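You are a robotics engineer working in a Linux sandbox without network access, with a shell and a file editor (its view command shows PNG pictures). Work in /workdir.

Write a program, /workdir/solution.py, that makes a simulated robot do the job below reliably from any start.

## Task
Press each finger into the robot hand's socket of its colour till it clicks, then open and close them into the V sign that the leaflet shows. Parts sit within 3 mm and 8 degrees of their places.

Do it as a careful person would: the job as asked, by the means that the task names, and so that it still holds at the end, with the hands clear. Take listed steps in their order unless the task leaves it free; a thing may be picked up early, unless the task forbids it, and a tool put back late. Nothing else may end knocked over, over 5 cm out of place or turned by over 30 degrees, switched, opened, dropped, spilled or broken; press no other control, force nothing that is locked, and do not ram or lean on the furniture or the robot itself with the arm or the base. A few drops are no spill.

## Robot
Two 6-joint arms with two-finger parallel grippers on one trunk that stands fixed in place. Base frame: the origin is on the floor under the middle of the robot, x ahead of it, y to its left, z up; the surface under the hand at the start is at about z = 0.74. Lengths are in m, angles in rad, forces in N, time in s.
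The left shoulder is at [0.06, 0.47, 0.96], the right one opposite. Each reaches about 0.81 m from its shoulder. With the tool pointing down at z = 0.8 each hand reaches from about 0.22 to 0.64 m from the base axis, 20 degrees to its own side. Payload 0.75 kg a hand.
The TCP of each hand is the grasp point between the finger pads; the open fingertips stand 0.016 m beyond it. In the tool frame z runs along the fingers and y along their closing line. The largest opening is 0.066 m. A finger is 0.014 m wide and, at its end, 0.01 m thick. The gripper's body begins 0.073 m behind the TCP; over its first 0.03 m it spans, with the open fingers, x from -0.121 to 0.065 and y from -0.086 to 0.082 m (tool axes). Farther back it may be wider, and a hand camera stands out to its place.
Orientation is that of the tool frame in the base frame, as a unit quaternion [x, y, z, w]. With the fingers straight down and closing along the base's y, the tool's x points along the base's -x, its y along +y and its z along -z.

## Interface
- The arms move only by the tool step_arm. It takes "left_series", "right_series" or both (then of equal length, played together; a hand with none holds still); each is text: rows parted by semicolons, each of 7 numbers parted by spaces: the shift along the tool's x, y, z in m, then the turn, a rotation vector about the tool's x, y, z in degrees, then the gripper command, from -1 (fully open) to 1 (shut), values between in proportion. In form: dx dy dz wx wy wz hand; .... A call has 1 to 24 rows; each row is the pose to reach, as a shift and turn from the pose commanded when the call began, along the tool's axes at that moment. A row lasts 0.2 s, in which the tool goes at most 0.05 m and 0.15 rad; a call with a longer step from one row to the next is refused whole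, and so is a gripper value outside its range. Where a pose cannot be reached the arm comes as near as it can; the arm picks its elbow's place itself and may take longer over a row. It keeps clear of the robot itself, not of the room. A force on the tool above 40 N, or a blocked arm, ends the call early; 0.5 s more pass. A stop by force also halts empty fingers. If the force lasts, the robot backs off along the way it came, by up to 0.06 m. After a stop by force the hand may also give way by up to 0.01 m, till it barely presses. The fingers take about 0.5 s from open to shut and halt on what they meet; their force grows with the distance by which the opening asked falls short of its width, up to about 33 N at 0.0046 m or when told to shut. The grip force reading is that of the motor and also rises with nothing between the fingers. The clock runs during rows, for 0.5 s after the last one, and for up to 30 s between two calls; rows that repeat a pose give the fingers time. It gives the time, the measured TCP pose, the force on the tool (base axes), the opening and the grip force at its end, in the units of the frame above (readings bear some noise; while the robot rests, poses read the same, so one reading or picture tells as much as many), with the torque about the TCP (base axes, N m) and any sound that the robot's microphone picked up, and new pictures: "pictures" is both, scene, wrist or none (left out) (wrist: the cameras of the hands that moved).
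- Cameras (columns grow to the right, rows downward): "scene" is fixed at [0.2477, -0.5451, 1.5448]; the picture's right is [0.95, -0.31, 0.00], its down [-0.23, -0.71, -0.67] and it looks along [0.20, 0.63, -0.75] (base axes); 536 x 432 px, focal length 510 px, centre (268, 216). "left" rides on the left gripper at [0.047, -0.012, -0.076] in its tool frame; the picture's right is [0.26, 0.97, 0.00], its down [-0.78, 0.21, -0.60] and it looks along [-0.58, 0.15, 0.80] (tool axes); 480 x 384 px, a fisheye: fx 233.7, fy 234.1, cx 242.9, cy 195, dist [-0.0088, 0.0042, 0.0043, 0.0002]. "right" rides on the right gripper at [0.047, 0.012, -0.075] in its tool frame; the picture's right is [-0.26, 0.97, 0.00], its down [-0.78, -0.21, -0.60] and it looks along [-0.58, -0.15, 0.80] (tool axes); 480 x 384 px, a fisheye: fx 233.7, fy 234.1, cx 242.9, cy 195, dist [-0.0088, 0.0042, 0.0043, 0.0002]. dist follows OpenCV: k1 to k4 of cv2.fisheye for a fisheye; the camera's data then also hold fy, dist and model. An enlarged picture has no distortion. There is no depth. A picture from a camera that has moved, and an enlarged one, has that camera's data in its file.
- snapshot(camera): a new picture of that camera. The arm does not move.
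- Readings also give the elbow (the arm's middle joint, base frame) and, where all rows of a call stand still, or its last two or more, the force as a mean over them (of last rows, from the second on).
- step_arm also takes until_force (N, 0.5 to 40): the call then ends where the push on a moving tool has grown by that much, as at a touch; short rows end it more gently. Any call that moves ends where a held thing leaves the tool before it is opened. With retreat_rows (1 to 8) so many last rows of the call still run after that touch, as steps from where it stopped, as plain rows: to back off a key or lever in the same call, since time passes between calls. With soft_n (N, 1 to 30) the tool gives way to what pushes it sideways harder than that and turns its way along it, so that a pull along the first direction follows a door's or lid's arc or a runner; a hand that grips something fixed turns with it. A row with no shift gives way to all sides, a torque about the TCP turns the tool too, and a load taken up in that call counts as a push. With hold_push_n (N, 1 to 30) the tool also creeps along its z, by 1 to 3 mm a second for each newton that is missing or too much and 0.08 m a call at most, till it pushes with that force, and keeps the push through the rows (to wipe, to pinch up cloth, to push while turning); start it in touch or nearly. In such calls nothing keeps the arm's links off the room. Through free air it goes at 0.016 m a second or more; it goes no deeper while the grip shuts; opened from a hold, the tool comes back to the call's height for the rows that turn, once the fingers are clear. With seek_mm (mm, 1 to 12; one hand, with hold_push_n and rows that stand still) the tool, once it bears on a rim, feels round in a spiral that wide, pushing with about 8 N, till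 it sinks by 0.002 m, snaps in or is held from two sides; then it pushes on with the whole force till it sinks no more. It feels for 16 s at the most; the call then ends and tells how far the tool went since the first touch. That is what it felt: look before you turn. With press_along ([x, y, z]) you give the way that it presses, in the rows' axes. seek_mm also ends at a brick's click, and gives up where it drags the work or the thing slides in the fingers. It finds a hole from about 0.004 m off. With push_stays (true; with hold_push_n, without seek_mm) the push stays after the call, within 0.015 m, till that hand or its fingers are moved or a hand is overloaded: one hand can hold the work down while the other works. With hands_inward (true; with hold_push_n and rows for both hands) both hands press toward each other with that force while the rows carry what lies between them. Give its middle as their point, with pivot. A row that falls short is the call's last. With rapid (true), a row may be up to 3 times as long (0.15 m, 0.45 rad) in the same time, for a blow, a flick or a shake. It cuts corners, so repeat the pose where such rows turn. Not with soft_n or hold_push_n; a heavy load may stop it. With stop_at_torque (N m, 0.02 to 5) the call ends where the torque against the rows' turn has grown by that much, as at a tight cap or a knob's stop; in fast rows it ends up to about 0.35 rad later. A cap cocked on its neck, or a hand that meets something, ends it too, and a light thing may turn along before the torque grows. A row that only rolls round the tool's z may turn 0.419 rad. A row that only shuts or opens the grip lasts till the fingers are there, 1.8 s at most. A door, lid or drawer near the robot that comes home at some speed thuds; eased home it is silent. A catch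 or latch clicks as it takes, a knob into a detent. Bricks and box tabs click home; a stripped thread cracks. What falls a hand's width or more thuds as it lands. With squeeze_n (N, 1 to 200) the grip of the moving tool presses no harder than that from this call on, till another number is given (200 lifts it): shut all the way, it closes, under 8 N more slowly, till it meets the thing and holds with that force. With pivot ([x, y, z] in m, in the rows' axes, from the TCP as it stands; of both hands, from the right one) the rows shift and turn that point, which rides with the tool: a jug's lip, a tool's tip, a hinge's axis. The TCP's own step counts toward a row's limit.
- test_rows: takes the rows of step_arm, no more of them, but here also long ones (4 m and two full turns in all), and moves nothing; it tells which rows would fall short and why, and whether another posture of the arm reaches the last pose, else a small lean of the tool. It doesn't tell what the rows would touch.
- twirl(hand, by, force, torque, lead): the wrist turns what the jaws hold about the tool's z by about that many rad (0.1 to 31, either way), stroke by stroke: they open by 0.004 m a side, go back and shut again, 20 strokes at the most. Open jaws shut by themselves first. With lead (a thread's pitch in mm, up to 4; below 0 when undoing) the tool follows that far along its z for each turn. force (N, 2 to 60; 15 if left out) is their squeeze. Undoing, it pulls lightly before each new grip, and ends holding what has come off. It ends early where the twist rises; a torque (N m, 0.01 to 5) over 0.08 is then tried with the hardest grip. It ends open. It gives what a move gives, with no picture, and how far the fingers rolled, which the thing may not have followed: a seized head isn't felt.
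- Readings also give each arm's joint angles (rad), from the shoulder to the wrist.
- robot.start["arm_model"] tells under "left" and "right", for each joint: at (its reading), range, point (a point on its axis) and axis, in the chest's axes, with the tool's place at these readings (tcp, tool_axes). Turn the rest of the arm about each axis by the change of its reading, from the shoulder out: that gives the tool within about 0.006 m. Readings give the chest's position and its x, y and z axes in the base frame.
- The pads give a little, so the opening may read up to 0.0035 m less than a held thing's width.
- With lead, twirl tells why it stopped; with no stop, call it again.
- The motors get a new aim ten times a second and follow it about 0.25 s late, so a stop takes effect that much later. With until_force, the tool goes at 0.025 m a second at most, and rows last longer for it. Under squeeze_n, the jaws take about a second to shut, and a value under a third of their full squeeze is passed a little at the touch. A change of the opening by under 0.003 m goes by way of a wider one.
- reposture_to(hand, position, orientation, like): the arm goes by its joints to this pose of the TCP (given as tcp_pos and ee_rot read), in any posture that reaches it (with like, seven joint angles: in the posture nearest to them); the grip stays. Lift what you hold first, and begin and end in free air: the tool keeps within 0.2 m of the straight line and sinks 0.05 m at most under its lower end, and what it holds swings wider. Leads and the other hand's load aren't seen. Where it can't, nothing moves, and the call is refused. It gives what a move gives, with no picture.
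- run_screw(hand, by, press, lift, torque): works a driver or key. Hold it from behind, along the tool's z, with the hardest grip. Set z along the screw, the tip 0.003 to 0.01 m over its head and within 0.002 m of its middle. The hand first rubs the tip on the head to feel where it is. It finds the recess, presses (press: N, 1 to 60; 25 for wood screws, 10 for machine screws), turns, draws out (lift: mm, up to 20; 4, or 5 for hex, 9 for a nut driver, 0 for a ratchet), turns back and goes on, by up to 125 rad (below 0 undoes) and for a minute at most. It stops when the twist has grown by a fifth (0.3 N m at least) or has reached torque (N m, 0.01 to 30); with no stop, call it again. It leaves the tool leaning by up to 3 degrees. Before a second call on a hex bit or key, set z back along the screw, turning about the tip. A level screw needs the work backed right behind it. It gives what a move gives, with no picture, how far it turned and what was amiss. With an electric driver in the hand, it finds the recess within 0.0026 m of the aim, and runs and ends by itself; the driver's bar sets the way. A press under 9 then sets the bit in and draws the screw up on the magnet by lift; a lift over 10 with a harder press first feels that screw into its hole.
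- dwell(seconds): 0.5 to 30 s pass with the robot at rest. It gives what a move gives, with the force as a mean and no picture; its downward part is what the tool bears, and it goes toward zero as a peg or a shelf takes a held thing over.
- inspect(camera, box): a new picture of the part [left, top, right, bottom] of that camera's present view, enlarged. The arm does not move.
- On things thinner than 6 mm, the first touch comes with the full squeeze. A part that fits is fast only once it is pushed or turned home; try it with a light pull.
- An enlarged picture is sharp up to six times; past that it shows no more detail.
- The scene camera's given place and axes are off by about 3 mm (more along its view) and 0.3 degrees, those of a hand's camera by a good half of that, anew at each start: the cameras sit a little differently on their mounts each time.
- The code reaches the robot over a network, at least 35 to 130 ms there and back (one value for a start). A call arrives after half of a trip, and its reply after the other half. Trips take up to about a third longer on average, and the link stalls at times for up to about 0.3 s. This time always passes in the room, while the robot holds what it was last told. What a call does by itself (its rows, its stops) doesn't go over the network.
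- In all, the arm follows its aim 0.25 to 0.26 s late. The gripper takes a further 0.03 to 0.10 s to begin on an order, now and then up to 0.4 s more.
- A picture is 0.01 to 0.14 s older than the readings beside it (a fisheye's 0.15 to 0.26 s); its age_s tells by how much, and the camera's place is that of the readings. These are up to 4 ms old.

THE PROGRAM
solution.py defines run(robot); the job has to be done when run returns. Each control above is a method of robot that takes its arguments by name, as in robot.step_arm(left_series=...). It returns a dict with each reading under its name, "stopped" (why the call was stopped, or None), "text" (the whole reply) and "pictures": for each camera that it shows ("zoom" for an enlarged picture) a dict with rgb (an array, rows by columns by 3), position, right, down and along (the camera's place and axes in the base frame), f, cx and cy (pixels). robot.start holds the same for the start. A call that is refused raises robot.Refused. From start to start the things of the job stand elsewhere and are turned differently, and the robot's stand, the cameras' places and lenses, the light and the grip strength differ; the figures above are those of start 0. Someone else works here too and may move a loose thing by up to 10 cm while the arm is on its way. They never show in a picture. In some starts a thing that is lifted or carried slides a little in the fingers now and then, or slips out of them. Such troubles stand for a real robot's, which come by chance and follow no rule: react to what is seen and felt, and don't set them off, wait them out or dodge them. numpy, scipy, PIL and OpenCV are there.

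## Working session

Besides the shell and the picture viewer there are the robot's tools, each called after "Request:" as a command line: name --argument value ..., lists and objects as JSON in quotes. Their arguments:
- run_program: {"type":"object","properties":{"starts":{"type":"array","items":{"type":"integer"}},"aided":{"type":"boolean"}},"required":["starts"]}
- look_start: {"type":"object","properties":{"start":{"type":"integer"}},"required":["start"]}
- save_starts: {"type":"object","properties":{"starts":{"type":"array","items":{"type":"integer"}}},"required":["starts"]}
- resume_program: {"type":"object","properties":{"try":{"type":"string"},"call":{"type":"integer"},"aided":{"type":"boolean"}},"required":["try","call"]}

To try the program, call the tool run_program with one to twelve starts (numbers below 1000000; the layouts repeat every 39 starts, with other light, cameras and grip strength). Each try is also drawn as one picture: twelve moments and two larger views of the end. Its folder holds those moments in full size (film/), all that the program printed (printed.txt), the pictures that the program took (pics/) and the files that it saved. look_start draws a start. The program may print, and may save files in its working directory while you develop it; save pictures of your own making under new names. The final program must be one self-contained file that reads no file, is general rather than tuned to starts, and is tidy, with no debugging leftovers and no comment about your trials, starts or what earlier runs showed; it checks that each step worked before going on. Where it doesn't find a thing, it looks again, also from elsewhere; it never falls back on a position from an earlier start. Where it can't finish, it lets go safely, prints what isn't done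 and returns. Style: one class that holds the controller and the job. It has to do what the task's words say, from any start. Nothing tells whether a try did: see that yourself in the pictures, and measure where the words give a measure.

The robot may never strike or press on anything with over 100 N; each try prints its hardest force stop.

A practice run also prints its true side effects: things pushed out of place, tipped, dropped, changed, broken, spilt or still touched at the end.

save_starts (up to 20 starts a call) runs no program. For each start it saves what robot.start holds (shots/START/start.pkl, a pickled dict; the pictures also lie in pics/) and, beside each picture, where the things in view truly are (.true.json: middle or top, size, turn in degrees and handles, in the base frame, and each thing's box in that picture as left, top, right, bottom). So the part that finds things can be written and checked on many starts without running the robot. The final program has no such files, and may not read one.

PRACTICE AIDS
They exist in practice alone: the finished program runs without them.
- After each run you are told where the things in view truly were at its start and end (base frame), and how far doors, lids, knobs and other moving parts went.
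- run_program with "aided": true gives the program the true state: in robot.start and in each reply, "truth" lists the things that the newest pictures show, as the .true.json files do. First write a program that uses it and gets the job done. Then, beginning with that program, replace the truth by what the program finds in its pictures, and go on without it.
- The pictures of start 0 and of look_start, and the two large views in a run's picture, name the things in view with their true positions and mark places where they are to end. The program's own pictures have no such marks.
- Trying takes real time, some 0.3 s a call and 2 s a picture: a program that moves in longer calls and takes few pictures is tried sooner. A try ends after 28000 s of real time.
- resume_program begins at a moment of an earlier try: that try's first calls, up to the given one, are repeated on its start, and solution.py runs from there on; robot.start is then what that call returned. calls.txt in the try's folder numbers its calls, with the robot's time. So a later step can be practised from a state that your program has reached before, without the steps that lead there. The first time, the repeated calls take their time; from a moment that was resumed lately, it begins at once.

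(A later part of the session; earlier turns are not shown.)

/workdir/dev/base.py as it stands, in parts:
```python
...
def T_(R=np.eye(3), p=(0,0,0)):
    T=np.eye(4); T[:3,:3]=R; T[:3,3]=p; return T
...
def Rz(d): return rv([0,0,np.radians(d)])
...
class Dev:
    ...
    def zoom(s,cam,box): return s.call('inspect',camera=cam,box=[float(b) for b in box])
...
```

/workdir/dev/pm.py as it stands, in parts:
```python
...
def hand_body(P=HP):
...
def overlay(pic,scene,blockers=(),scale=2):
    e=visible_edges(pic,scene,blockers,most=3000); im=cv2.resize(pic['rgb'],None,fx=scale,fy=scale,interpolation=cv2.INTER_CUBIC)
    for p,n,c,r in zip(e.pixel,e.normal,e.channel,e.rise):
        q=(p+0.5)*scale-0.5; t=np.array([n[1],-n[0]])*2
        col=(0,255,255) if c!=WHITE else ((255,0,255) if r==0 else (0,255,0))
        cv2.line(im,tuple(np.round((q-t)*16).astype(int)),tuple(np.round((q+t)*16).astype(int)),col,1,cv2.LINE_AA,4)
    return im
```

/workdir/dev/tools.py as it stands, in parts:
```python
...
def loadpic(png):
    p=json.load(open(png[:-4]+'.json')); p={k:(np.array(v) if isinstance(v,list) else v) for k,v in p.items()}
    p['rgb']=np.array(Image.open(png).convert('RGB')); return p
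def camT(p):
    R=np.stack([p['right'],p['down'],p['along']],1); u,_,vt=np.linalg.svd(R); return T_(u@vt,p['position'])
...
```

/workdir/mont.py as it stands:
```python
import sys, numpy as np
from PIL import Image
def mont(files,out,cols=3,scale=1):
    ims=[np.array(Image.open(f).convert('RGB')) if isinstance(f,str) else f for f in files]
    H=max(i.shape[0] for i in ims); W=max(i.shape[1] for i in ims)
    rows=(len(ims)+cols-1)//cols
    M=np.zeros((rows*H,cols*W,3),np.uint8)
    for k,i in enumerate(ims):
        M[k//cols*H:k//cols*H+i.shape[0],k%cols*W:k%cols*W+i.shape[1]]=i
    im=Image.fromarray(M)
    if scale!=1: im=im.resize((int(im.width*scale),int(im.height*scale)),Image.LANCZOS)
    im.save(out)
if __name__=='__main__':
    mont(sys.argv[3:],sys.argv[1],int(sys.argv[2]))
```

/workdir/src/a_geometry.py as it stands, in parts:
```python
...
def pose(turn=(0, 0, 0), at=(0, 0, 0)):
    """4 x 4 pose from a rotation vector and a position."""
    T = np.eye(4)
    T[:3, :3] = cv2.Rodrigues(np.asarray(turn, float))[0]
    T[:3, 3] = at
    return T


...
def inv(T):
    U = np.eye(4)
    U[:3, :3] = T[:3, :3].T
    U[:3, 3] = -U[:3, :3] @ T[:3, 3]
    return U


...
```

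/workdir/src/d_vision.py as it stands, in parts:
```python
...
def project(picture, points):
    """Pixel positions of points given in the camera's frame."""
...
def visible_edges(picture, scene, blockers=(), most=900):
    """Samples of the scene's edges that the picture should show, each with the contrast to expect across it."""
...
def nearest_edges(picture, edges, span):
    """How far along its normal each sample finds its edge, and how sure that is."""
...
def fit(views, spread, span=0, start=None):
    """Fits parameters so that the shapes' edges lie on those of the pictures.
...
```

```bash
cd /workdir && cat dev/base.py dev/tools.py dev/pm.py && cat solution.py
```

```text
import numpy as np, pickle, json, cv2
from scipy.spatial.transform import Rotation as Rot
np.set_printoptions(precision=4, suppress=True, linewidth=160)
def T_(R=np.eye(3), p=(0,0,0)):
    T=np.eye(4); T[:3,:3]=R; T[:3,3]=p; return T
def inv(T): return T_(T[:3,:3].T, -T[:3,:3].T@T[:3,3])
def rv(v): return Rot.from_rotvec(v).as_matrix()
def Rz(d): return rv([0,0,np.radians(d)])
def Ry(d): return rv([0,np.radians(d),0])
def Rx(d): return rv([np.radians(d),0,0])
def logR(R): return Rot.from_matrix(R).as_rotvec()
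DOWN=np.diag([-1.,1,-1])
class Dev:
    def __init__(s,robot):
        s.r=robot; s.last=robot.start; s.log=[('start',{},robot.start)]; s.grip={'left':-1,'right':-1}
        for h in s.grip:
            if robot.start[h+'_grip_width']<0.06: s.grip[h]=1
    def call(s,name,**k):
        r=getattr(s.r,name)(**k); s.log.append((name,k,r))
        if 'left_tcp_pos' in r: s.last=r
        return r
    def save(s): pickle.dump(s.log,open('log.pkl','wb'))
    def pose(s,h): return T_(Rot.from_quat(s.last[h+'_ee_rot']).as_matrix(), s.last[h+'_tcp_pos'])
    def rel(s,h,D,grip=None,step=0.03,astep=0.12,hold=0,**k):
        if grip is not None: s.grip[h]=grip
        w=logR(D[:3,:3]); p=D[:3,3]
        n=int(max(1,np.ceil(max(np.linalg.norm(p)/step,np.linalg.norm(w)/astep))))
        m=int(np.ceil(n/(24-hold)))
        if m>1:
            for j in range(m):
                A=T_(rv(w*j/m),p*j/m); B=T_(rv(w*(j+1)/m),p*(j+1)/m)
                r=s.rel(h,inv(A)@B,step=step*1.001,astep=astep*1.001,hold=hold if j==m-1 else 0,**k)
                if r['stopped']: break
            return r
        rows=[np.r_[p*i/n,np.degrees(w)*i/n,s.grip[h]] for i in list(range(1,n+1))+[n]*hold]
        return s.call('step_arm',**{h+'_series':'; '.join(' '.join('%.5f'%x for x in r) for r in rows)},**k)
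    def go(s,h,T,n=1,**k):
        for i in range(n):
            r=s.rel(h,inv(s.pose(h))@T,**k)
            if r['stopped']: print('stopped',r['stopped']); break
        return r
    def err(s,h,T):
        P=s.pose(h); return (P[:3,3]-T[:3,3])*1000, np.degrees(logR(P[:3,:3]@T[:3,:3].T))
    def thing(s,name,r=None):
        for t in (r or s.last).get('truth',[]):
            if t['name']==name: return t
    def zoom(s,cam,box): return s.call('inspect',camera=cam,box=[float(b) for b in box])
    def snap(s,cam): return s.call('snapshot',camera=cam)
    def brief(s,h,tag=''):
        r=s.last; print(tag,'t=%.1f'%r['clock'],'p',np.array(r[h+'_tcp_pos']),'F',r[h+'_force'],'M',r[h+'_moment'],'w',r[h+'_grip_width'],'ff',r[h+'_finger_force'],'stop',r['stopped'],r.get('sound',''))
import sys; sys.path.insert(0,'/workdir/dev'); sys.path.insert(0,'/workdir')
from base import *
from PIL import Image
from mont import mont
import glob
def loadpic(png):
    p=json.load(open(png[:-4]+'.json')); p={k:(np.array(v) if isinstance(v,list) else v) for k,v in p.items()}
    p['rgb']=np.array(Image.open(png).convert('RGB')); return p
def camT(p):
    R=np.stack([p['right'],p['down'],p['along']],1); u,_,vt=np.linalg.svd(R); return T_(u@vt,p['position'])
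def projc(p,X):
    if p.get('model')=='fisheye':
        r=np.hypot(X[...,0],X[...,1])+1e-12; th=np.arctan2(r,X[...,2]); k=p['dist']
        td=th*(1+k[0]*th**2+k[1]*th**4+k[2]*th**6+k[3]*th**8)
        return np.stack([p['f']*td*X[...,0]/r+p['cx'],p['fy']*td*X[...,1]/r+p['cy']],-1)
    return np.stack([p['f']*X[...,0]/X[...,2]+p['cx'],p['f']*X[...,1]/X[...,2]+p['cy']],-1)
def xf(T,X): return np.asarray(X)@T[:3,:3].T+T[:3,3]
def rect(p,C_O,o,a,b,ra,rb,ppm=8,grid=5,gain=1):
    """plane o + s*a + t*b (mm, object frame); t up"""
    s=np.arange(ra[0],ra[1],1/ppm); t=np.arange(rb[1],rb[0],-1/ppm)
    S,Tt=np.meshgrid(s,t); X=(np.array(o)+S[...,None]*np.array(a)+Tt[...,None]*np.array(b))/1000
    uv=projc(p,xf(C_O,X)).astype('f4')-0.5
    im=cv2.remap(p['rgb'],uv[...,0],uv[...,1],cv2.INTER_CUBIC)
    if gain!=1: im=np.clip(255*(im/255.)**(1/gain),0,255).astype('u1')
    ov=im.copy()
    for g in range(int(np.ceil(ra[0]/grid))*grid,int(ra[1]),grid):
        x=int(round((g-ra[0])*ppm)); cv2.line(ov,(x,0),(x,im.shape[0]),(0,255,255),1)
    for g in range(int(np.ceil(rb[0]/grid))*grid,int(rb[1]),grid):
        y=int(round((rb[1]-g)*ppm)); cv2.line(ov,(0,y),(im.shape[1],y),(0,255,255),1)
    im=cv2.addWeighted(ov,0.3,im,0.7,0)
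    for g in range(int(np.ceil(ra[0]/grid/2))*grid*2,int(ra[1]),grid*2): cv2.putText(im,str(g),(int((g-ra[0])*ppm)+1,10),0,0.4,(255,0,255),1)
    for g in range(int(np.ceil(rb[0]/grid/2))*grid*2,int(rb[1]),grid*2): cv2.putText(im,str(g),(0,int((rb[1]-g)*ppm)-1),0,0.4,(255,0,255),1)
    return im
def save(im,f='/workdir/tmp/m.png'): Image.fromarray(im).save(f)
def zoom_at(d,cam,P,size,pic=None):
    """zoom of camera cam on world point P (by readings)"""
    p=pic or (d.r.start['pictures']['scene'] if cam=='scene' else d.snap(cam)['pictures'][cam])
    c=xf(inv(camT(p)),P); u,v=projc(p,c); h=size/2*p['f']/(c[2] if cam=='scene' else np.linalg.norm(c))
    H,W=p['rgb'].shape[:2]; a=W/H if cam=='scene' else 1
    u=np.clip(u,h*a,W-h*a); v=np.clip(v,h,H-h)
    return d.zoom(cam,[u-h*a,v-h,u+h*a,v+h])
CAM={'left':np.array([0.047,-0.012,-0.076]),'right':np.array([0.047,0.012,-0.075])}
import types
K=types.ModuleType('K'); exec(open('/workdir/src/a_geometry.py').read(),K.__dict__); exec(open('/workdir/src/e_arm.py').read(),K.__dict__)
def arms(start): return {h:K.arm_geometry(start['arm_model'][h],np.array(start['chest position'])) for h in ('left','right')}
def joints(r,h): return np.array(r[h+'_joint angles'])[[0,1,3,4,5,6]]
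def repo(d,h,T,A):
    qs=K.postures(A[h],T)
    if not qs: print('no ik'); return None
    q=min(qs,key=lambda q:abs(q[3])); like=list(np.insert(q,2,0))
    try: return d.call('reposture_to',hand=h,position=[float(x) for x in T[:3,3]],orientation=[float(x) for x in Rot.from_matrix(T[:3,:3]).as_quat()],like=[float(x) for x in like])
    except d.r.Refused as e: print('refused',e)
# parametric models, for measuring only
exec(open('/workdir/src/a_geometry.py').read()); exec(open('/workdir/src/b_shapes.py').read()); exec(open('/workdir/src/d_vision.py').read())
HP=dict(bx=50,by=13,br=4,bh=16,py=13,pz=52,wx=21,wz=82,wy=12,cz=100,cr=30,cr2=32,fz=140,fr=36,tz=145,px=76,pyy=68,pr=11,pe=151,ix=66,iy=58,
  sb=7.7,sf=4.6,sy=6,sc=1.2,tx=58,ty=-34,tt=60,tb=12,th=16,dz=8,dr=5)
def socket(host,x,y,z,P):
    o=np.array([[P['sf'],-P['sy']],[P['sb'],P['sy']],[-P['sb'],P['sy']],[-P['sf'],-P['sy']]])
    c=P['sc']; i=o+np.array([[-0.775*c,c],[-1.29*c,-c],[1.29*c,-c],[0.775*c,c]])
    mark(host,stack((o,z),at=(x,y)),Z,WHITE,WHITE)
    mark(host,stack((i,z-c),at=(x,y)),Z,SHADE,WHITE,slope=1.0)
def dot(host,x,y,z,tone,P):
    c=circle(P['dr'],16); mark(host,np.c_[x+c[:,0],np.full(16,y-0.3),z+c[:,1]],-Y,tone,WHITE)
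def hand_body(P=HP):
    bar=solid(prism(outline(P['bx'],P['by'],P['br']),-P['bh'],0),WHITE,True,2)
    for x,t in zip((-36,-12,12,36),(BLUE,GREEN,YELLOW,RED)): socket(bar,x,0,0,P); dot(bar,x,-P['by'],-P['dz'],t,P)
    tb=solid(prism(outline(P['tb'],P['tb'],4),-P['tt']-P['th'],-P['tt'],at=(P['tx'],P['ty'])),WHITE,True,2)
    socket(tb,P['tx'],P['ty'],-P['tt'],P); dot(tb,P['tx'],P['ty']-P['tb'],-P['tt']-P['dz'],ORANGE,P)
    palm=solid(stack((outline(P['bx'],P['py'],3,2),-P['bh']),(outline(P['bx'],P['py'],3,2),-P['pz']),(outline(P['wx'],P['py'],3,2),-P['wz'])),WHITE,False,4)
    wrist=solid(prism(outline(P['wx'],P['wy'],3,2),-P['cz'],-P['wz']),WHITE,False,4)
    col=solid(stack((circle(P['cr']-2,32),-P['cz']),(circle(P['cr'],32),-P['cz']-2),(circle(P['cr2'],32),-P['fz'])),BLACK,False,4)
    fl=solid(prism(circle(P['fr'],32),-P['tz'],-P['fz']),BLACK,False,4)
    po=outline(P['px'],P['pyy'],P['pr'])
    plate=solid(stack((po,-156),(po,-P['pe']),(outline(P['ix'],P['iy'],1,2),-P['tz'])),WHITE,False,4)
    arm=solid(stack((np.array([[20,-13],[48,10],[P['tx']+12,P['ty']+10],[P['tx']+12,P['ty']-10],[P['tx']-10,P['ty']-12]]),-P['tt']-P['th']),(np.array([[20,-13],[48,10],[P['tx']+12,P['ty']+10],[P['tx']+12,P['ty']-10],[P['tx']-10,P['ty']-12]]),-P['tt']-P['th']-7)),WHITE,False,6)
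    return body(bar,tb,palm,wrist,col,fl,plate,arm)
FP=dict(cx=9.5,cy=9,ch=8,cr=1,kx=9.5,ki=6,kr=8,lx=9,ly=8,lr=4,l0=10.5,mx=9.5,mi=6,mr=8,tx=8.5,ty=8,tr=4,cap=17,dome=7,top=4.5,
   L_blue=35,L_green=41,L_yellow=45,L_red=40,T_blue=29,T_green=35,T_yellow=37,T_red=35,T_orange=53)
SPLAY=dict(blue=-8,green=-7,yellow=-7,red=12,orange=0); TONE=dict(blue=BLUE,green=GREEN,yellow=YELLOW,red=RED,orange=ORANGE)
def cheek(x0,x1,r,low):
    a=np.radians(np.arange(0,181,20)); o=np.vstack([np.c_[r*np.cos(a),r*np.sin(a)],[[-r,low],[r,low]]])
    return prism(o,x0,x1)[:,[2,0,1]]
def hinge(n): return shift(z=0.018)@(spin(Z,-90) if n=='orange' else spin(Y,SPLAY[n]))
def finger_bodies(n,P=FP):
    H=hinge(n); Hm=H.copy(); Hm[:3,3]*=1000
    co=outline(P['cx'],P['cy'],P['cr'],2)
    if n=='orange': co=co[:,::-1]
    peg=np.array([[3.5,-4.5],[5.8,4.5],[-5.8,4.5],[-3.5,-4.5]])
    base=body(solid(prism(co,0,P['ch']),TONE[n]),solid(prism(peg,-14,0),TONE[n]),*[solid(carry(Hm,cheek(s*P['ki'],s*P['kx'],P['kr'],-10)),WHITE,True) for s in (1,-1)])
    hub=lambda: solid(prism(circle(7,16),-5,5)[:,[2,0,1]],WHITE)
    neck=lambda: solid(prism(outline(5,6),0,P['l0']),WHITE)
    Tn=P['T_'+n]; o=outline(P['tx'],P['ty'],P['tr'])
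    capl=[(o,Tn-P['cap']),(o,Tn-P['dome'])]+[(o*(1-(1-P['top']/P['tx'])*(1-np.cos(a))/(1-np.cos(1.2))),Tn-P['dome']+P['dome']*np.sin(a)/np.sin(1.2)) for a in (0.4,0.8,1.2)]
    tip=body(hub(),neck(),solid(prism(o,P['l0'],Tn-P['cap']),WHITE),solid(stack(*capl),TONE[n]))
    if n=='orange': return [base,tip]
    L=P['L_'+n]
    link=body(hub(),neck(),solid(prism(outline(P['lx'],P['ly'],P['lr']),P['l0'],L-10),WHITE),*[solid(cheek(s*P['mi'],s*P['mx'],P['mr'],-10)+[0,0,L],WHITE,True) for s in (1,-1)])
    return [base,link,tip]
def finger_poses(n,T,ang,P=FP):
    A=T@hinge(n)@spin(X,ang[0])
    if n=='orange': return [T,A]
    return [T,A,A@shift(z=P['L_'+n]*MM)@spin(X,ang[1])]
def rack_body(): return body(solid(prism(outline(115,25),-36,0,at=(0,8)),BLACK,False,3))
SLOT=dict(blue=-0.092,red=-0.046,orange=0,green=0.046,yellow=0.092)
def overlay(pic,scene,blockers=(),scale=2):
    e=visible_edges(pic,scene,blockers,most=3000); im=cv2.resize(pic['rgb'],None,fx=scale,fy=scale,interpolation=cv2.INTER_CUBIC)
    for p,n,c,r in zip(e.pixel,e.normal,e.channel,e.rise):
        q=(p+0.5)*scale-0.5; t=np.array([n[1],-n[0]])*2
        col=(0,255,255) if c!=WHITE else ((255,0,255) if r==0 else (0,255,0))
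        cv2.line(im,tuple(np.round((q-t)*16).astype(int)),tuple(np.round((q+t)*16).astype(int)),col,1,cv2.LINE_AA,4)
    return im
import sys; sys.path.insert(0,'/workdir/dev')
from tools import *
def run(robot):
    d=Dev(robot)
    try: exp(d)
    finally: d.save()
def exp(d):
    A=arms(d.r.start); print(A['left'])
    H=d.thing('printed robot hand'); th=d.thing('printed thumb')
    repo(d,'right',T_(DOWN,[0.3,-0.45,1.08]),A)
    T=T_(DOWN,[0.40,0.15,1.02]); r=repo(d,'left',T,A); print(r['text'][:100])
    def rep(tag):
        q=joints(d.last,'left'); qc=K.postures(A['left'],T)[0]; J=K.jacobian(A['left'],q)
        print(tag,'t%.1f'%d.last['clock'],'dq',np.round((qc-q)*1000).astype(int),'tau',np.round(J.T@np.r_[d.last['left_force'],d.last['left_moment']],2),'e',d.err('left',T)[0])
    rep('repo')
    for i in range(4): d.call('dwell',seconds=0.5+i*0.5); rep('dwell')
    for i in range(3): d.rel('left',np.eye(4)); rep('still')
    for v in ([.03,0,0],[-.03,0,0],[0,.03,0],[0,-.03,0],[0,0,.03],[0,0,-.03]):
        d.rel('left',T_(p=v)); T=T@T_(p=v); rep(str(v)); d.call('dwell',seconds=1.0); rep('dwell'); d.rel('left',np.eye(4),hold=4); rep('still')
    c=np.array(H['centre']); c[2]=0.896
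    for roll,tilt,az,h in ((0,0,0,.08),(60,0,0,.06),(120,0,0,.06),(-60,0,0,.06),(-120,0,0,.05),(180,0,0,.05),(0,35,-20,.06),(-60,35,-80,.06),(140,30,-40,.06),(-30,65,-45,.08)):
        R=Rz(az)@Ry(-tilt)@Rz(roll-az)@DOWN
        T=T_(R,c-R[:,2]*h)
        repo(d,'left',T_(R,T[:3,3]+[0,0,0.06]),A)
        if repo(d,'left',T,A):
            d.call('dwell',seconds=0.5); d.zoom('left',[125,25,355,255])
    repo(d,'left',T_(DOWN,[0.3,0.45,1.08]),A)
    c=np.array(th['centre']); c[2]=0.82; R0=Rz(th['yaw'])
    for x,roll,tilt,h,g in ((-.07,90,10,.09,-1),(0.0,90,45,.07,-1),(.07,90,45,.07,-1),(-.07,90,65,.08,-1),(.07,-90,50,.07,-1),(.07,0,0,.08,-1),(-.04,0,0,.08,-1),(.05,180,0,.08,-1),(0,90,0,.2,0.45),(0,90,0,.2,1)):
        R=R0@Rx(tilt)@Rz(roll)@DOWN
        T=T_(R,c+R0@[x,-0.01,0]-R[:,2]*h)
        repo(d,'right',T_(R,T[:3,3]+[0,0,0.1]),A)
        if repo(d,'right',T,A):
            d.rel('right',np.eye(4),grip=g,hold=2); d.zoom('right',[125,45,355,275])
        d.go('right',T_(R,T[:3,3]+[0,0,0.1]))
```

```bash
cd /workdir && ls runs/008_start22/pics runs/008_start22 && cat runs/008_start22/printed.txt | cut -c1-200 | tail -50; python3 -c "
import sys; sys.path.insert(0,'dev')
from tools import *
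fs=sorted(glob.glob('runs/008_start22/pics/*zoom.png')); print(len(fs))
mont(fs[:9],'tmp/m.png',3,1)
"
```

```text
runs/008_start22:
calls.txt
film
film.png
log.pkl
pics
printed.txt
solution.py

runs/008_start22/pics:
000_left.json
000_left.png
000_right.json
000_right.png
000_scene.json
000_scene.png
037_zoom.json
037_zoom.png
042_zoom.json
042_zoom.png
047_zoom.json
047_zoom.png
051_zoom.json
051_zoom.png
056_zoom.json
056_zoom.png
061_zoom.json
061_zoom.png
066_zoom.json
066_zoom.png
071_zoom.json
071_zoom.png
075_zoom.json
075_zoom.png
081_zoom.json
081_zoom.png
087_zoom.json
087_zoom.png
093_zoom.json
093_zoom.png
099_zoom.json
099_zoom.png
109_zoom.json
109_zoom.png
115_zoom.json
115_zoom.png
121_zoom.json
121_zoom.png
126_zoom.json
126_zoom.png
132_zoom.json
132_zoom.png
namespace(real=[0, 1, 3, 4, 5, 6], shoulder=array([0.0598, 0.47  , 0.96  ]), upper=np.float64(0.30587430424931084), fore=np.float64(0.29999343326146327), tool=np.float64(0.19982081973608257), sense=ar
       [-1.8151,  1.2217],
       [ 0.0349,  3.1067],
       [-3.0543,  3.0543],
       [-1.8326,  2.1991],
       [-3.0543,  3.0543]]))
clock: 2.6
left_tcp_pos: [0.4003, 0.1472, 1.001]
left_ee_rot: [-0.001, 1.0, 0.017, -0.017]
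left_forc
repo t2.6 dq [ -4 -46   9   2 -10  -6] tau [-0.01 -0.46 -2.98  0.06 -2.17  0.03] e [  0.3  -2.8 -19. ]
dwell t3.7 dq [ -4 -46   6   2  -9  -4] tau [ 0.03 -0.78 -2.91  0.05 -1.92  0.04] e [  0.4  -2.1 -19.7]
dwell t5.2 dq [ -2 -44   4   2  -9  -2] tau [-0.32 -0.32 -2.48 -0.08 -1.8   0.03] e [  0.3  -1.9 -19.6]
dwell t7.5 dq [ -2 -44   2   2  -9  -2] tau [ 0.02  0.05 -1.82  0.01 -1.47 -0.01] e [  0.3  -1.7 -19.4]
dwell t10.0 dq [ -2 -42   2   2  -7  -2] tau [-0.01 -0.66 -1.92  0.   -1.18 -0.  ] e [  0.4  -1.3 -19. ]
still t10.8 dq [ -2 -42   2   2  -7  -2] tau [ 0.21  0.08 -1.55  0.11 -1.28  0.02] e [  0.4  -1.3 -18.9]
still t11.5 dq [ -2 -42   1   2  -7  -2] tau [ 0.18  0.14 -1.53  0.07 -1.29  0.02] e [  0.4  -1.2 -18.8]
still t12.3 dq [ -2 -40   1   2  -7  -2] tau [-0.38 -0.28 -1.8  -0.17 -1.33  0.01] e [  0.4  -1.2 -18.7]
[0.03, 0, 0] t13.1 dq [  2 -43   7   2  -9   3] tau [ 0.01 -0.53 -2.53 -0.05 -1.6  -0.03] e [  2.2  -0.4 -17.4]
dwell t14.6 dq [  2 -41   1   2  -9   3] tau [-0.13 -0.11 -2.46 -0.05 -1.74 -0.02] e [  1.3   0.1 -17.8]
still t16.1 dq [  2 -41   0   2  -7   3] tau [-0.19 -0.19 -2.45 -0.08 -1.73  0.01] e [  1.1   0.2 -17.7]
[-0.03, 0, 0] t16.9 dq [ -4  -2 -17   2   0  -4] tau [-0.38  1.13  2.92 -0.16  1.7   0.  ] e [-3.4  0.8 -5.9]
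dwell t18.5 dq [ -2  -5 -10   2  -2  -2] tau [0.11 0.7  2.38 0.04 1.47 0.  ] e [-2.1  0.6 -6. ]
still t20.0 dq [ -2  -5 -10   2  -2  -2] tau [0.08 0.62 2.19 0.03 1.38 0.01] e [-1.9  0.6 -5.8]
[0, 0.03, 0] t20.8 dq [ -6 -41   7   2 -12  -4] tau [-0.2  -0.34 -2.58 -0.12 -1.76 -0.04] e [ -0.4  -2.5 -16.2]
dwell t22.3 dq [ -4 -38   1   2 -12  -4] tau [-0.31 -0.3  -2.58 -0.08 -1.79  0.05] e [ -1.1  -1.6 -16.5]
still t23.9 dq [ -4 -36   1   2 -10  -4] tau [-0.06 -0.08 -2.21 -0.03 -1.59  0.02] e [ -1.1  -1.4 -16.5]
[0, -0.03, 0] t24.6 dq [  1   3 -20   2  -2   3] tau [ 0.42  0.66  2.38  0.14  1.53 -0.02] e [-2.6  3.7 -4.7]
dwell t26.2 dq [  1   0 -15   2  -4   1] tau [-0.43  0.62  2.23 -0.2   1.41 -0.02] e [-2.1  3.  -4.4]
still t27.8 dq [ -1   0 -13   2  -4   1] tau [-0.47  0.39  2.01 -0.18  1.37 -0.  ] e [-2.   2.8 -4.3]
[0, 0, 0.03] t28.5 dq [ -1  -7  12   2 -16   1] tau [-0.28 -1.11 -1.21 -0.12 -0.29  0.02] e [-0.1  0.6  0.7]
dwell t30.1 dq [ 1 -7 -1  2 -7  3] tau [ 0.19 -0.89 -1.2   0.04 -0.37  0.02] e [ 0.3  1.6 -2.8]
still t31.6 dq [ 3 -7 -1  2 -7  3] tau [-0.03 -1.02 -1.15 -0.02 -0.28  0.03] e [ 0.2  1.7 -3.3]
[0, 0, -0.03] t32.4 dq [  3 -11 -29   2  10   3] tau [0.11 1.01 1.8  0.08 0.85 0.01] e [ -1.1   3.2 -14.1]
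dwell t33.9 dq [  3 -11 -24   2   5   3] tau [-0.08  1.18  1.94 -0.1   0.85  0.03] e [ -1.1   3.  -12.4]
still t35.5 dq [  3 -11 -22   2   5   3] tau [-0.23  0.84  1.67 -0.14  0.83  0.02] e [ -0.9   2.9 -12. ]
no ik
no ik
refused it found no way there; nothing moved
18
```

View /workdir/tmp/m.png

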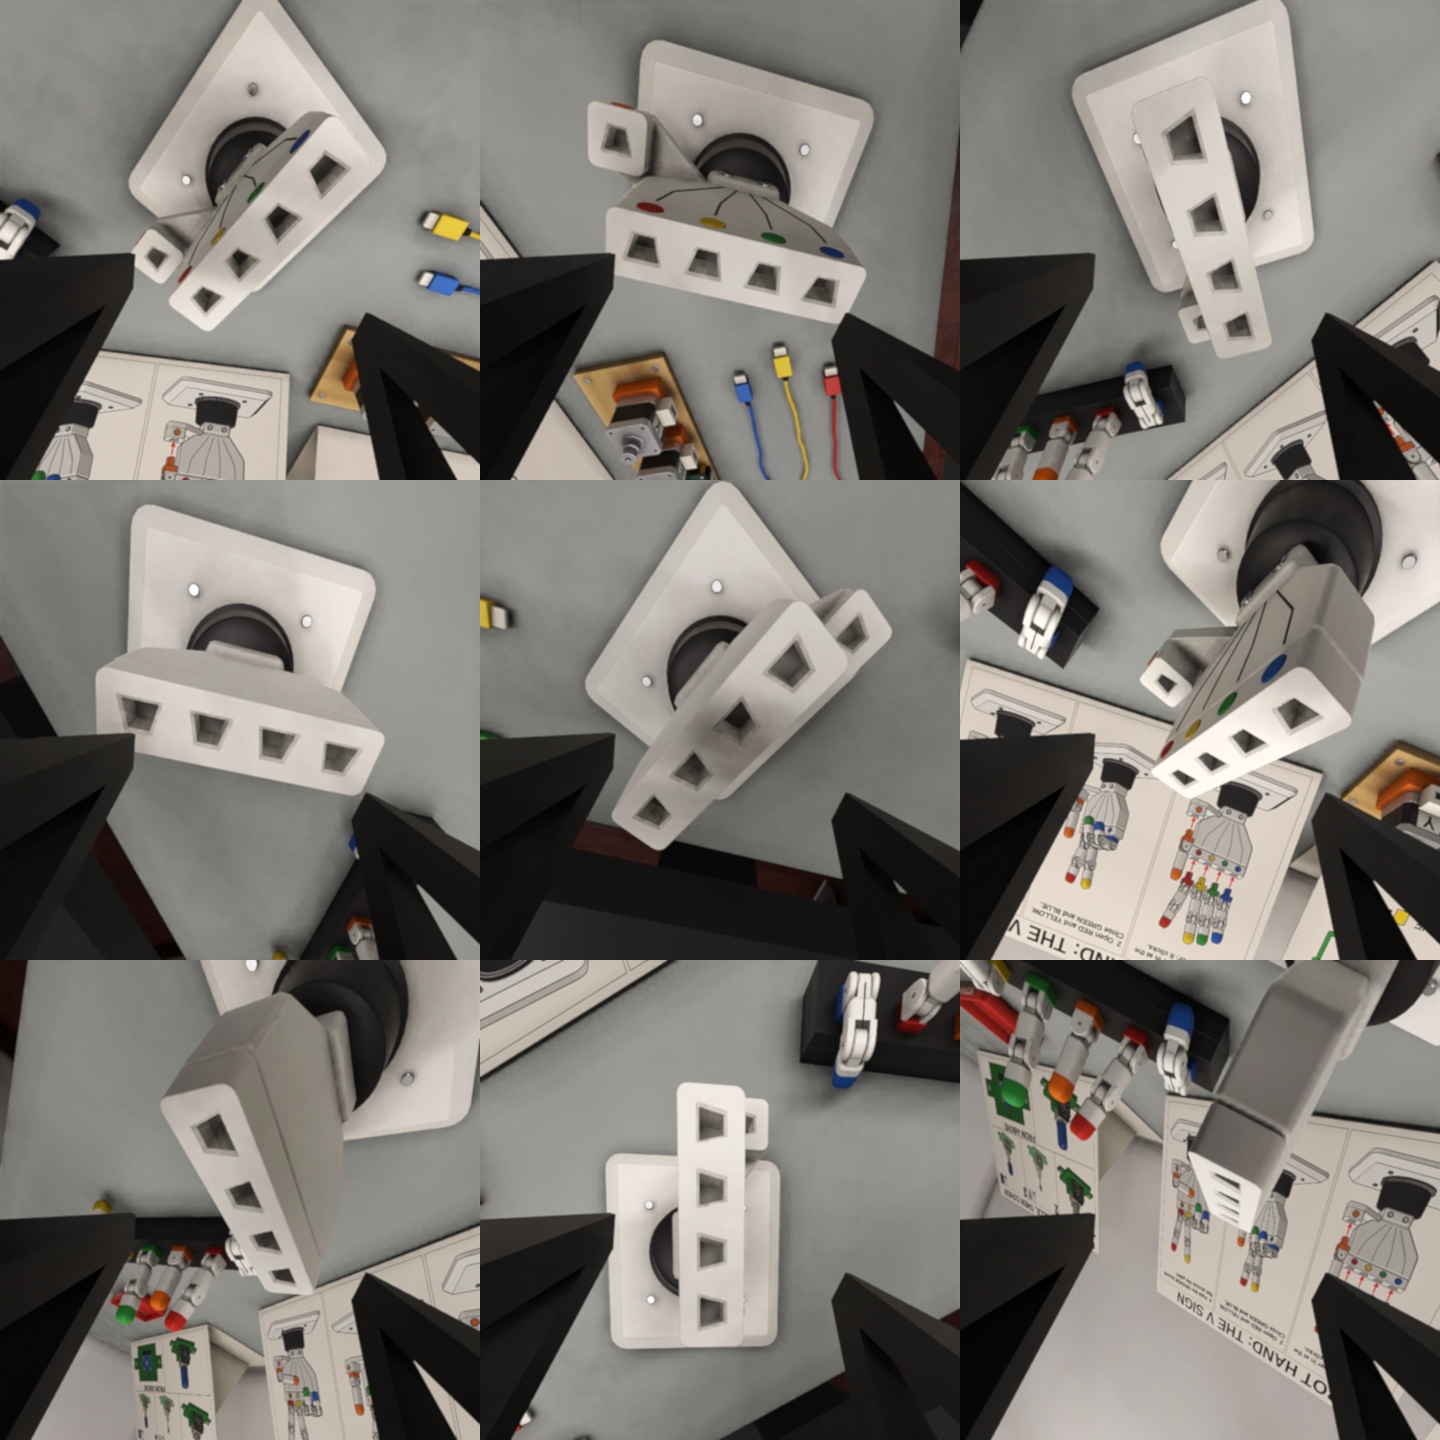

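```bash
cd /workdir && python3 -c "
import sys; sys.path.insert(0,'dev')
from tools import *
fs=sorted(glob.glob('runs/008_start22/pics/*zoom.png')); print(len(fs))
mont(fs[9:],'tmp/m.png',3,1)
"; python3 -c "
import json
for t in json.load(open('/workdir/shots/22/pics/000_scene.true.json'))[:12] if isinstance(json.load(open('/workdir/shots/22/pics/000_scene.true.json')),list) else [json.load(open('/workdir/shots/22/pics/000_scene.true.json'))]: print(str(t)[:2500])
"
```

```text
18
{'time_s': 0.0, 'things': [{'name': 'printed robot hand', 'centre': [0.338, 0.065, 0.818], 'size': [0.152, 0.136, 0.156], 'yaw': -27.0, 'tilt': 0, 'foot_top_z': [0.74, 0.896], 'box': [207, 118, 313, 238]}, {'name': 'printed index finger', 'centre': [0.417, -0.149, 0.78], 'size': [0.019, 0.018, 0.036], 'yaw': -119.0, 'tilt': 0, 'foot_top_z': [0.762, 0.798], 'box': [336, 266, 344, 284]}, {'name': 'printed long finger', 'centre': [0.349, -0.269, 0.78], 'size': [0.019, 0.018, 0.036], 'yaw': -119.0, 'tilt': 3, 'foot_top_z': [0.762, 0.799], 'box': [296, 338, 314, 363]}, {'name': 'printed ring finger', 'centre': [0.372, -0.229, 0.78], 'size': [0.019, 0.018, 0.036], 'yaw': -119.0, 'tilt': 0, 'foot_top_z': [0.762, 0.798], 'box': [308, 315, 325, 335]}, {'name': 'printed little finger', 'centre': [0.439, -0.108, 0.78], 'size': [0.019, 0.018, 0.036], 'yaw': -119.0, 'tilt': 3, 'foot_top_z': [0.762, 0.799], 'box': [344, 239, 352, 261]}, {'name': 'printed thumb', 'centre': [0.394, -0.189, 0.78], 'size': [0.018, 0.019, 0.036], 'yaw': -119.0, 'tilt': 0, 'foot_top_z': [0.762, 0.798], 'box': [326, 290, 335, 309]}, {'name': 'ring finger tip', 'centre': [0.376, -0.223, 0.852], 'moves': 'turns', 'axis': [-0.48, -0.87, 0.12], 'pivot': [0.374, -0.224, 0.835], 'now': 0.0, 'shut_open': [0.0, 95.0], 'box': [313, 270,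 330, 300]}, {'name': 'index finger tip', 'centre': [0.411, -0.159, 0.85], 'moves': 'turns', 'axis': [-0.48, -0.85, -0.21], 'pivot': [0.413, -0.156, 0.833], 'now': 0.0, 'shut_open': [0.0, 95.0], 'box': [330, 234, 345, 259]}, {'name': 'little finger link', 'centre': [0.424, -0.099, 0.795], 'moves': 'turns', 'axis': [-0.49, -0.86, 0.14], 'pivot': [0.438, -0.108, 0.794], 'now': 85.0, 'shut_open': [0.0, 95.0], 'box': [316, 233, 351, 250]}, {'name': 'little finger tip', 'centre': [0.406, -0.092, 0.782], 'moves': 'turns', 'axis': [-0.49, -0.86, 0.14], 'pivot': [0.409, -0.091, 0.796], 'now': 85.0, 'shut_open': [0.0, 95.0], 'box': [313, 235, 329, 261]}, {'name': 'thumb tip', 'centre': [0.394, -0.189, 0.82], 'moves': 'turns', 'axis': [-0.87, 0.49, 0.0], 'pivot': [0.394, -0.189, 0.794], 'now': 0.0, 'shut_open': [0.0, 95.0], 'box': [323, 261, 337, 300]}, {'name': 'index finger link', 'centre': [0.415, -0.152, 0.814], 'moves': 'turns', 'axis': [-0.48, -0.85, -0.21], 'pivot': [0.417, -0.149, 0.794], 'now': 0.0, 'shut_open': [0.0, 95.0], 'box': [329, 250, 345, 274]}, {'name': 'ring finger link', 'centre': [0.373, -0.227, 0.814], 'moves': 'turns', 'axis': [-0.48, -0.87, 0.12], 'pivot':
```

View /workdir/tmp/m.png

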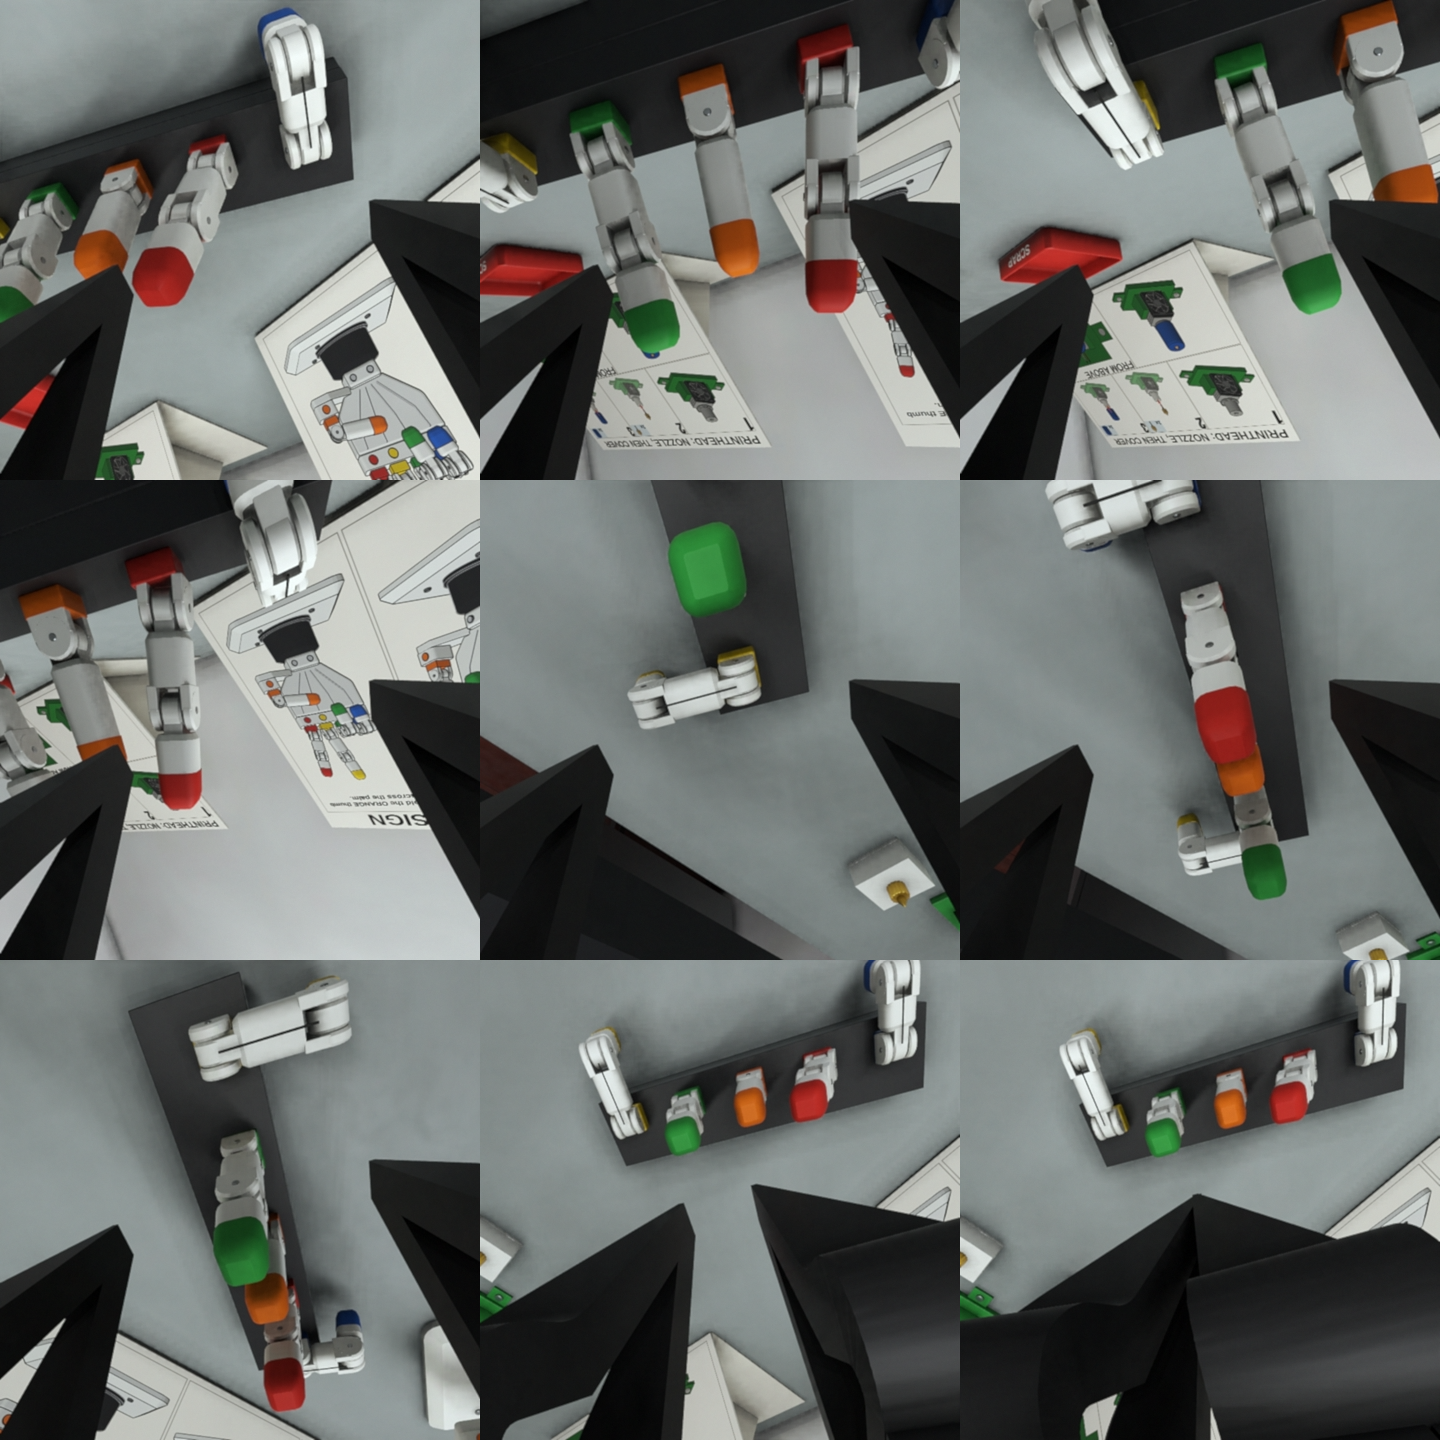

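```bash
cd /workdir && cat > dev/ba.py <<'EOF'
import sys; sys.path.insert(0,'/workdir/dev')
from tools import *
import pm
from scipy.spatial import cKDTree
def ba(views, P, free, mkbodies, iters=6, reach=(6,5,4,3,3,2.5), sig=2.0, verbose=True):
    """views: dict(pic, x, spread, poses(x,P)->list of T, blockers, keys=list of body keys); mkbodies(P)->dict key->body"""
    P=dict(P); P0=dict(P)
    for it in range(iters):
        B=mkbodies(P); dB=[]
        for k in free:
            Q=dict(P); Q[k]+=0.02; dB.append((Q,mkbodies(Q)))
        trees=[{key:cKDTree(np.c_[b.point,b.direction**2*0.002]) for key,b in bb.items()} for _,bb in dB]
        t0={key:cKDTree(b.point) for key,b in B.items()}
        ns=len(free); N=ns+sum(len(v['x']) for v in views); H=np.zeros((N,N)); g=np.zeros(N); o=ns; tot=0;fnd=0
        for v in views:
            pic=v['pic']; Ts=v['poses'](v['x'],P); scene=[(B[k],T) for k,T in zip(v['keys'],Ts)]
            e=pm.visible_edges(pic,scene,v.get('blockers',()),most=3000); n=len(v['x'])
            def pix(Ts,loc):
                p=np.array(Ts)[e.link]; return pm.project(pic,np.einsum('nij,nj->ni',p[:,:3,:3],loc)+p[:,:3,3])
            J=np.zeros((len(e.link),N))
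            for j in range(n):
                x=v['x'].copy(); x[j]+=v['spread'][j]*1e-3; J[:,o+j]=((pix(v['poses'](x,P),e.local)-e.pixel)*e.normal).sum(1)*1e3
            for j,(Q,bb) in enumerate(dB):
                loc=e.local.copy()
                for li,key in enumerate(v['keys']):
                    m=e.link==li
                    if m.any():
                        i0=t0[key].query(e.local[m])[1]
                        dd,ii=trees[j][key].query(np.c_[e.local[m],B[key].direction[i0]**2*0.002]); loc[m]=np.where((dd<1e-4)[:,None],bb[key].point[ii],e.local[m])
                J[:,j]=((pix(v['poses'](v['x'],Q),loc)-e.pixel)*e.normal).sum(1)/0.02*sig
            r=reach[min(it,len(reach)-1)]
            gap,st=pm.nearest_edges(pic,e,r); w=e.weight*st/25/(1+(gap/(0.5*r))**2)**2
            H+=J.T*w@J; g+=J.T@(w*gap); g[o:o+n]-=v['x']/v['spread']; v['o']=o; o+=n
            v['share']=e.weight@((abs(gap)<1.2)&(st>0.25))/e.weight.sum()
        g[:ns]-=np.array([(P[k]-P0[k])/sig for k in free]); H+=np.eye(N)
        d=np.linalg.solve(H,g); C=np.linalg.inv(H)
        for j,k in enumerate(free): P[k]+=d[j]*sig
        for v in views: v['x']=v['x']+d[v['o']:v['o']+len(v['x'])]*v['spread']
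        if verbose: print(it,np.round([v['share'] for v in views],2))
    print({k:'%.2f±%.2f'%(P[k],sig*C[j,j]**.5) for j,k in enumerate(free)})
    return P
EOF
cat > dev/fit_hand.py <<'EOF'
from ba import *
fs=sorted(glob.glob('/workdir/runs/008_start22/pics/*zoom.png'))[:9]
W=T_(Rz(-27),[0.338,0.065,0.896])
P=dict(pm.HP,tx=64,ty=-27,fz=136,tz=142,pe=148)
hb=pm.hand_body(P); views=[]
for f in fs:
    pic=loadpic(f); C=inv(camT(pic))@W
    tcp=np.array([0,0,0.1]); 
    def poses(x,P=None,C=C): return [T_(p=tcp)@pm.pose(x[:3],x[3:])@T_(p=-tcp)@C]
    sp=np.array([.05]*3+[.006]*3)
    r=pm.fit([(pic,lambda x:[(hb,poses(x)[0])],())],sp,span=45)
    r=pm.fit([(pic,lambda x:[(hb,poses(x)[0])],())],sp,start=r.x)
    print(f[-12:],np.degrees(r.x[:3]).round(1),(r.x[3:]*1000).round(1),round(r.share,2))
    views.append(dict(pic=pic,x=r.x,spread=sp,poses=poses,keys=['h']))
free='bx by br bh py pz wx wz wy cz cr cr2 fz fr tz pr pe ix iy sb sf sy sc tx ty tt tb th dz dr'.split()
P=ba(views,P,free,lambda P:{'h':pm.hand_body(P)},iters=9,reach=(12,12,9,6,5,4,3,3,2.5),sig=4)
hb=pm.hand_body(P)
for v in views: print(np.degrees(v['x'][:3]).round(1),(v['x'][3:]*1000).round(1))
pickle.dump((P,[(v['pic'],v['poses'](v['x'])[0]) for v in views]),open('/workdir/tmp/handfit.pkl','wb'))
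mont([pm.overlay(v['pic'],[(hb,v['poses'](v['x'])[0])],scale=1.5) for v in [views[i] for i in (0,1,4,5,6,8)]],'/workdir/tmp/m.png',3,1)
EOF
cd dev && time python3 fit_hand.py
```

```text
037_zoom.png [ 1.8 -0.1  1.3] [5.8 0.1 0.8] 0.75
042_zoom.png [0.5 0.9 2. ] [2.2 3.8 3.2] 0.77
047_zoom.png [2.4 0.7 1.8] [ 1.2 -3.6 -1.4] 0.72
051_zoom.png [-0.1 -2.  -0.3] [-1.3 -4.4 -2.9] 0.8
056_zoom.png [-0.1 -3.  -1. ] [-3.1 -0.   0.1] 0.61
061_zoom.png [0.6 1.1 1.2] [8.5 1.7 5.6] 0.72
066_zoom.png [ 0.9 -0.9 -0.7] [ 2.7 -1.1 -1.6] 0.65
071_zoom.png [-1.1 -3.1 -0.5] [-5.5  0.3  2.1] 0.62
075_zoom.png [1.1 0.5 0.6] [ 9.4 -1.  -0.3] 0.66
0 [0.66 0.71 0.55 0.73 0.5  0.66 0.59 0.5  0.53]
1 [0.7  0.8  0.55 0.81 0.49 0.72 0.68 0.52 0.63]
2 [0.73 0.87 0.61 0.83 0.59 0.74 0.74 0.68 0.65]
3 [0.78 0.88 0.8  0.88 0.81 0.8  0.76 0.88 0.76]
4 [0.86 0.91 0.88 0.93 0.87 0.83 0.78 0.93 0.78]
5 [0.89 0.93 0.9  0.93 0.88 0.86 0.8  0.94 0.79]
6 [0.89 0.93 0.91 0.93 0.88 0.86 0.79 0.95 0.77]
7 [0.88 0.93 0.9  0.93 0.87 0.86 0.77 0.94 0.79]
8 [0.88 0.93 0.9  0.94 0.86 0.85 0.76 0.94 0.74]
{'bx': '50.14±0.15', 'by': '13.04±0.07', 'br': '4.09±0.47', 'bh': '15.70±1.88', 'py': '12.89±0.19', 'pz': '47.58±0.99', 'wx': '20.62±0.30', 'wz': '85.75±1.43', 'wy': '16.77±0.15', 'cz': '98.28±0.78', 'cr': '29.84±0.28', 'cr2': '34.14±1.21', 'fz': '135.26±1.76', 'fr': '35.89±0.15', 'tz': '139.05±1.29', 'pr': '12.75±0.75', 'pe': '147.87±0.47', 'ix': '68.92±1.85', 'iy': '57.88±3.67', 'sb': '6.25±0.13', 'sf': '3.72±0.11', 'sy': '4.82±0.07', 'sc': '0.13±0.07', 'tx': '64.03±0.29', 'ty': '-24.13±0.18', 'tt': '61.91±0.60', 'tb': '13.29±0.16', 'th': '16.45±1.17', 'dz': '7.53±0.37', 'dr': '5.32±0.19'}
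[ 1.9 -0.1  1.4] [ 5.8 -0.3  1.4]
[0.5 1.1 2.1] [2.  3.3 4. ]
[ 1.5 -1.4  0.2] [ 3.7 -4.6 -1.6]
[-0.1 -2.1 -0.3] [-1.3 -4.8 -2.3]
[-1.9 -1.2  0.2] [-4.8 -1.4 -0.6]
[0.9 1.4 1.2] [8.6 1.3 6.2]
[ 1.  -0.5 -0.7] [ 2.5 -2.  -0.9]
[-1.4 -0.3 -0.2] [-7.6  0.1  2.6]
[1.9 0.5 0.3] [10.   0.  -1.5]
real	1m3.397s
user	1m3.014s
sys	0m5.127s
```

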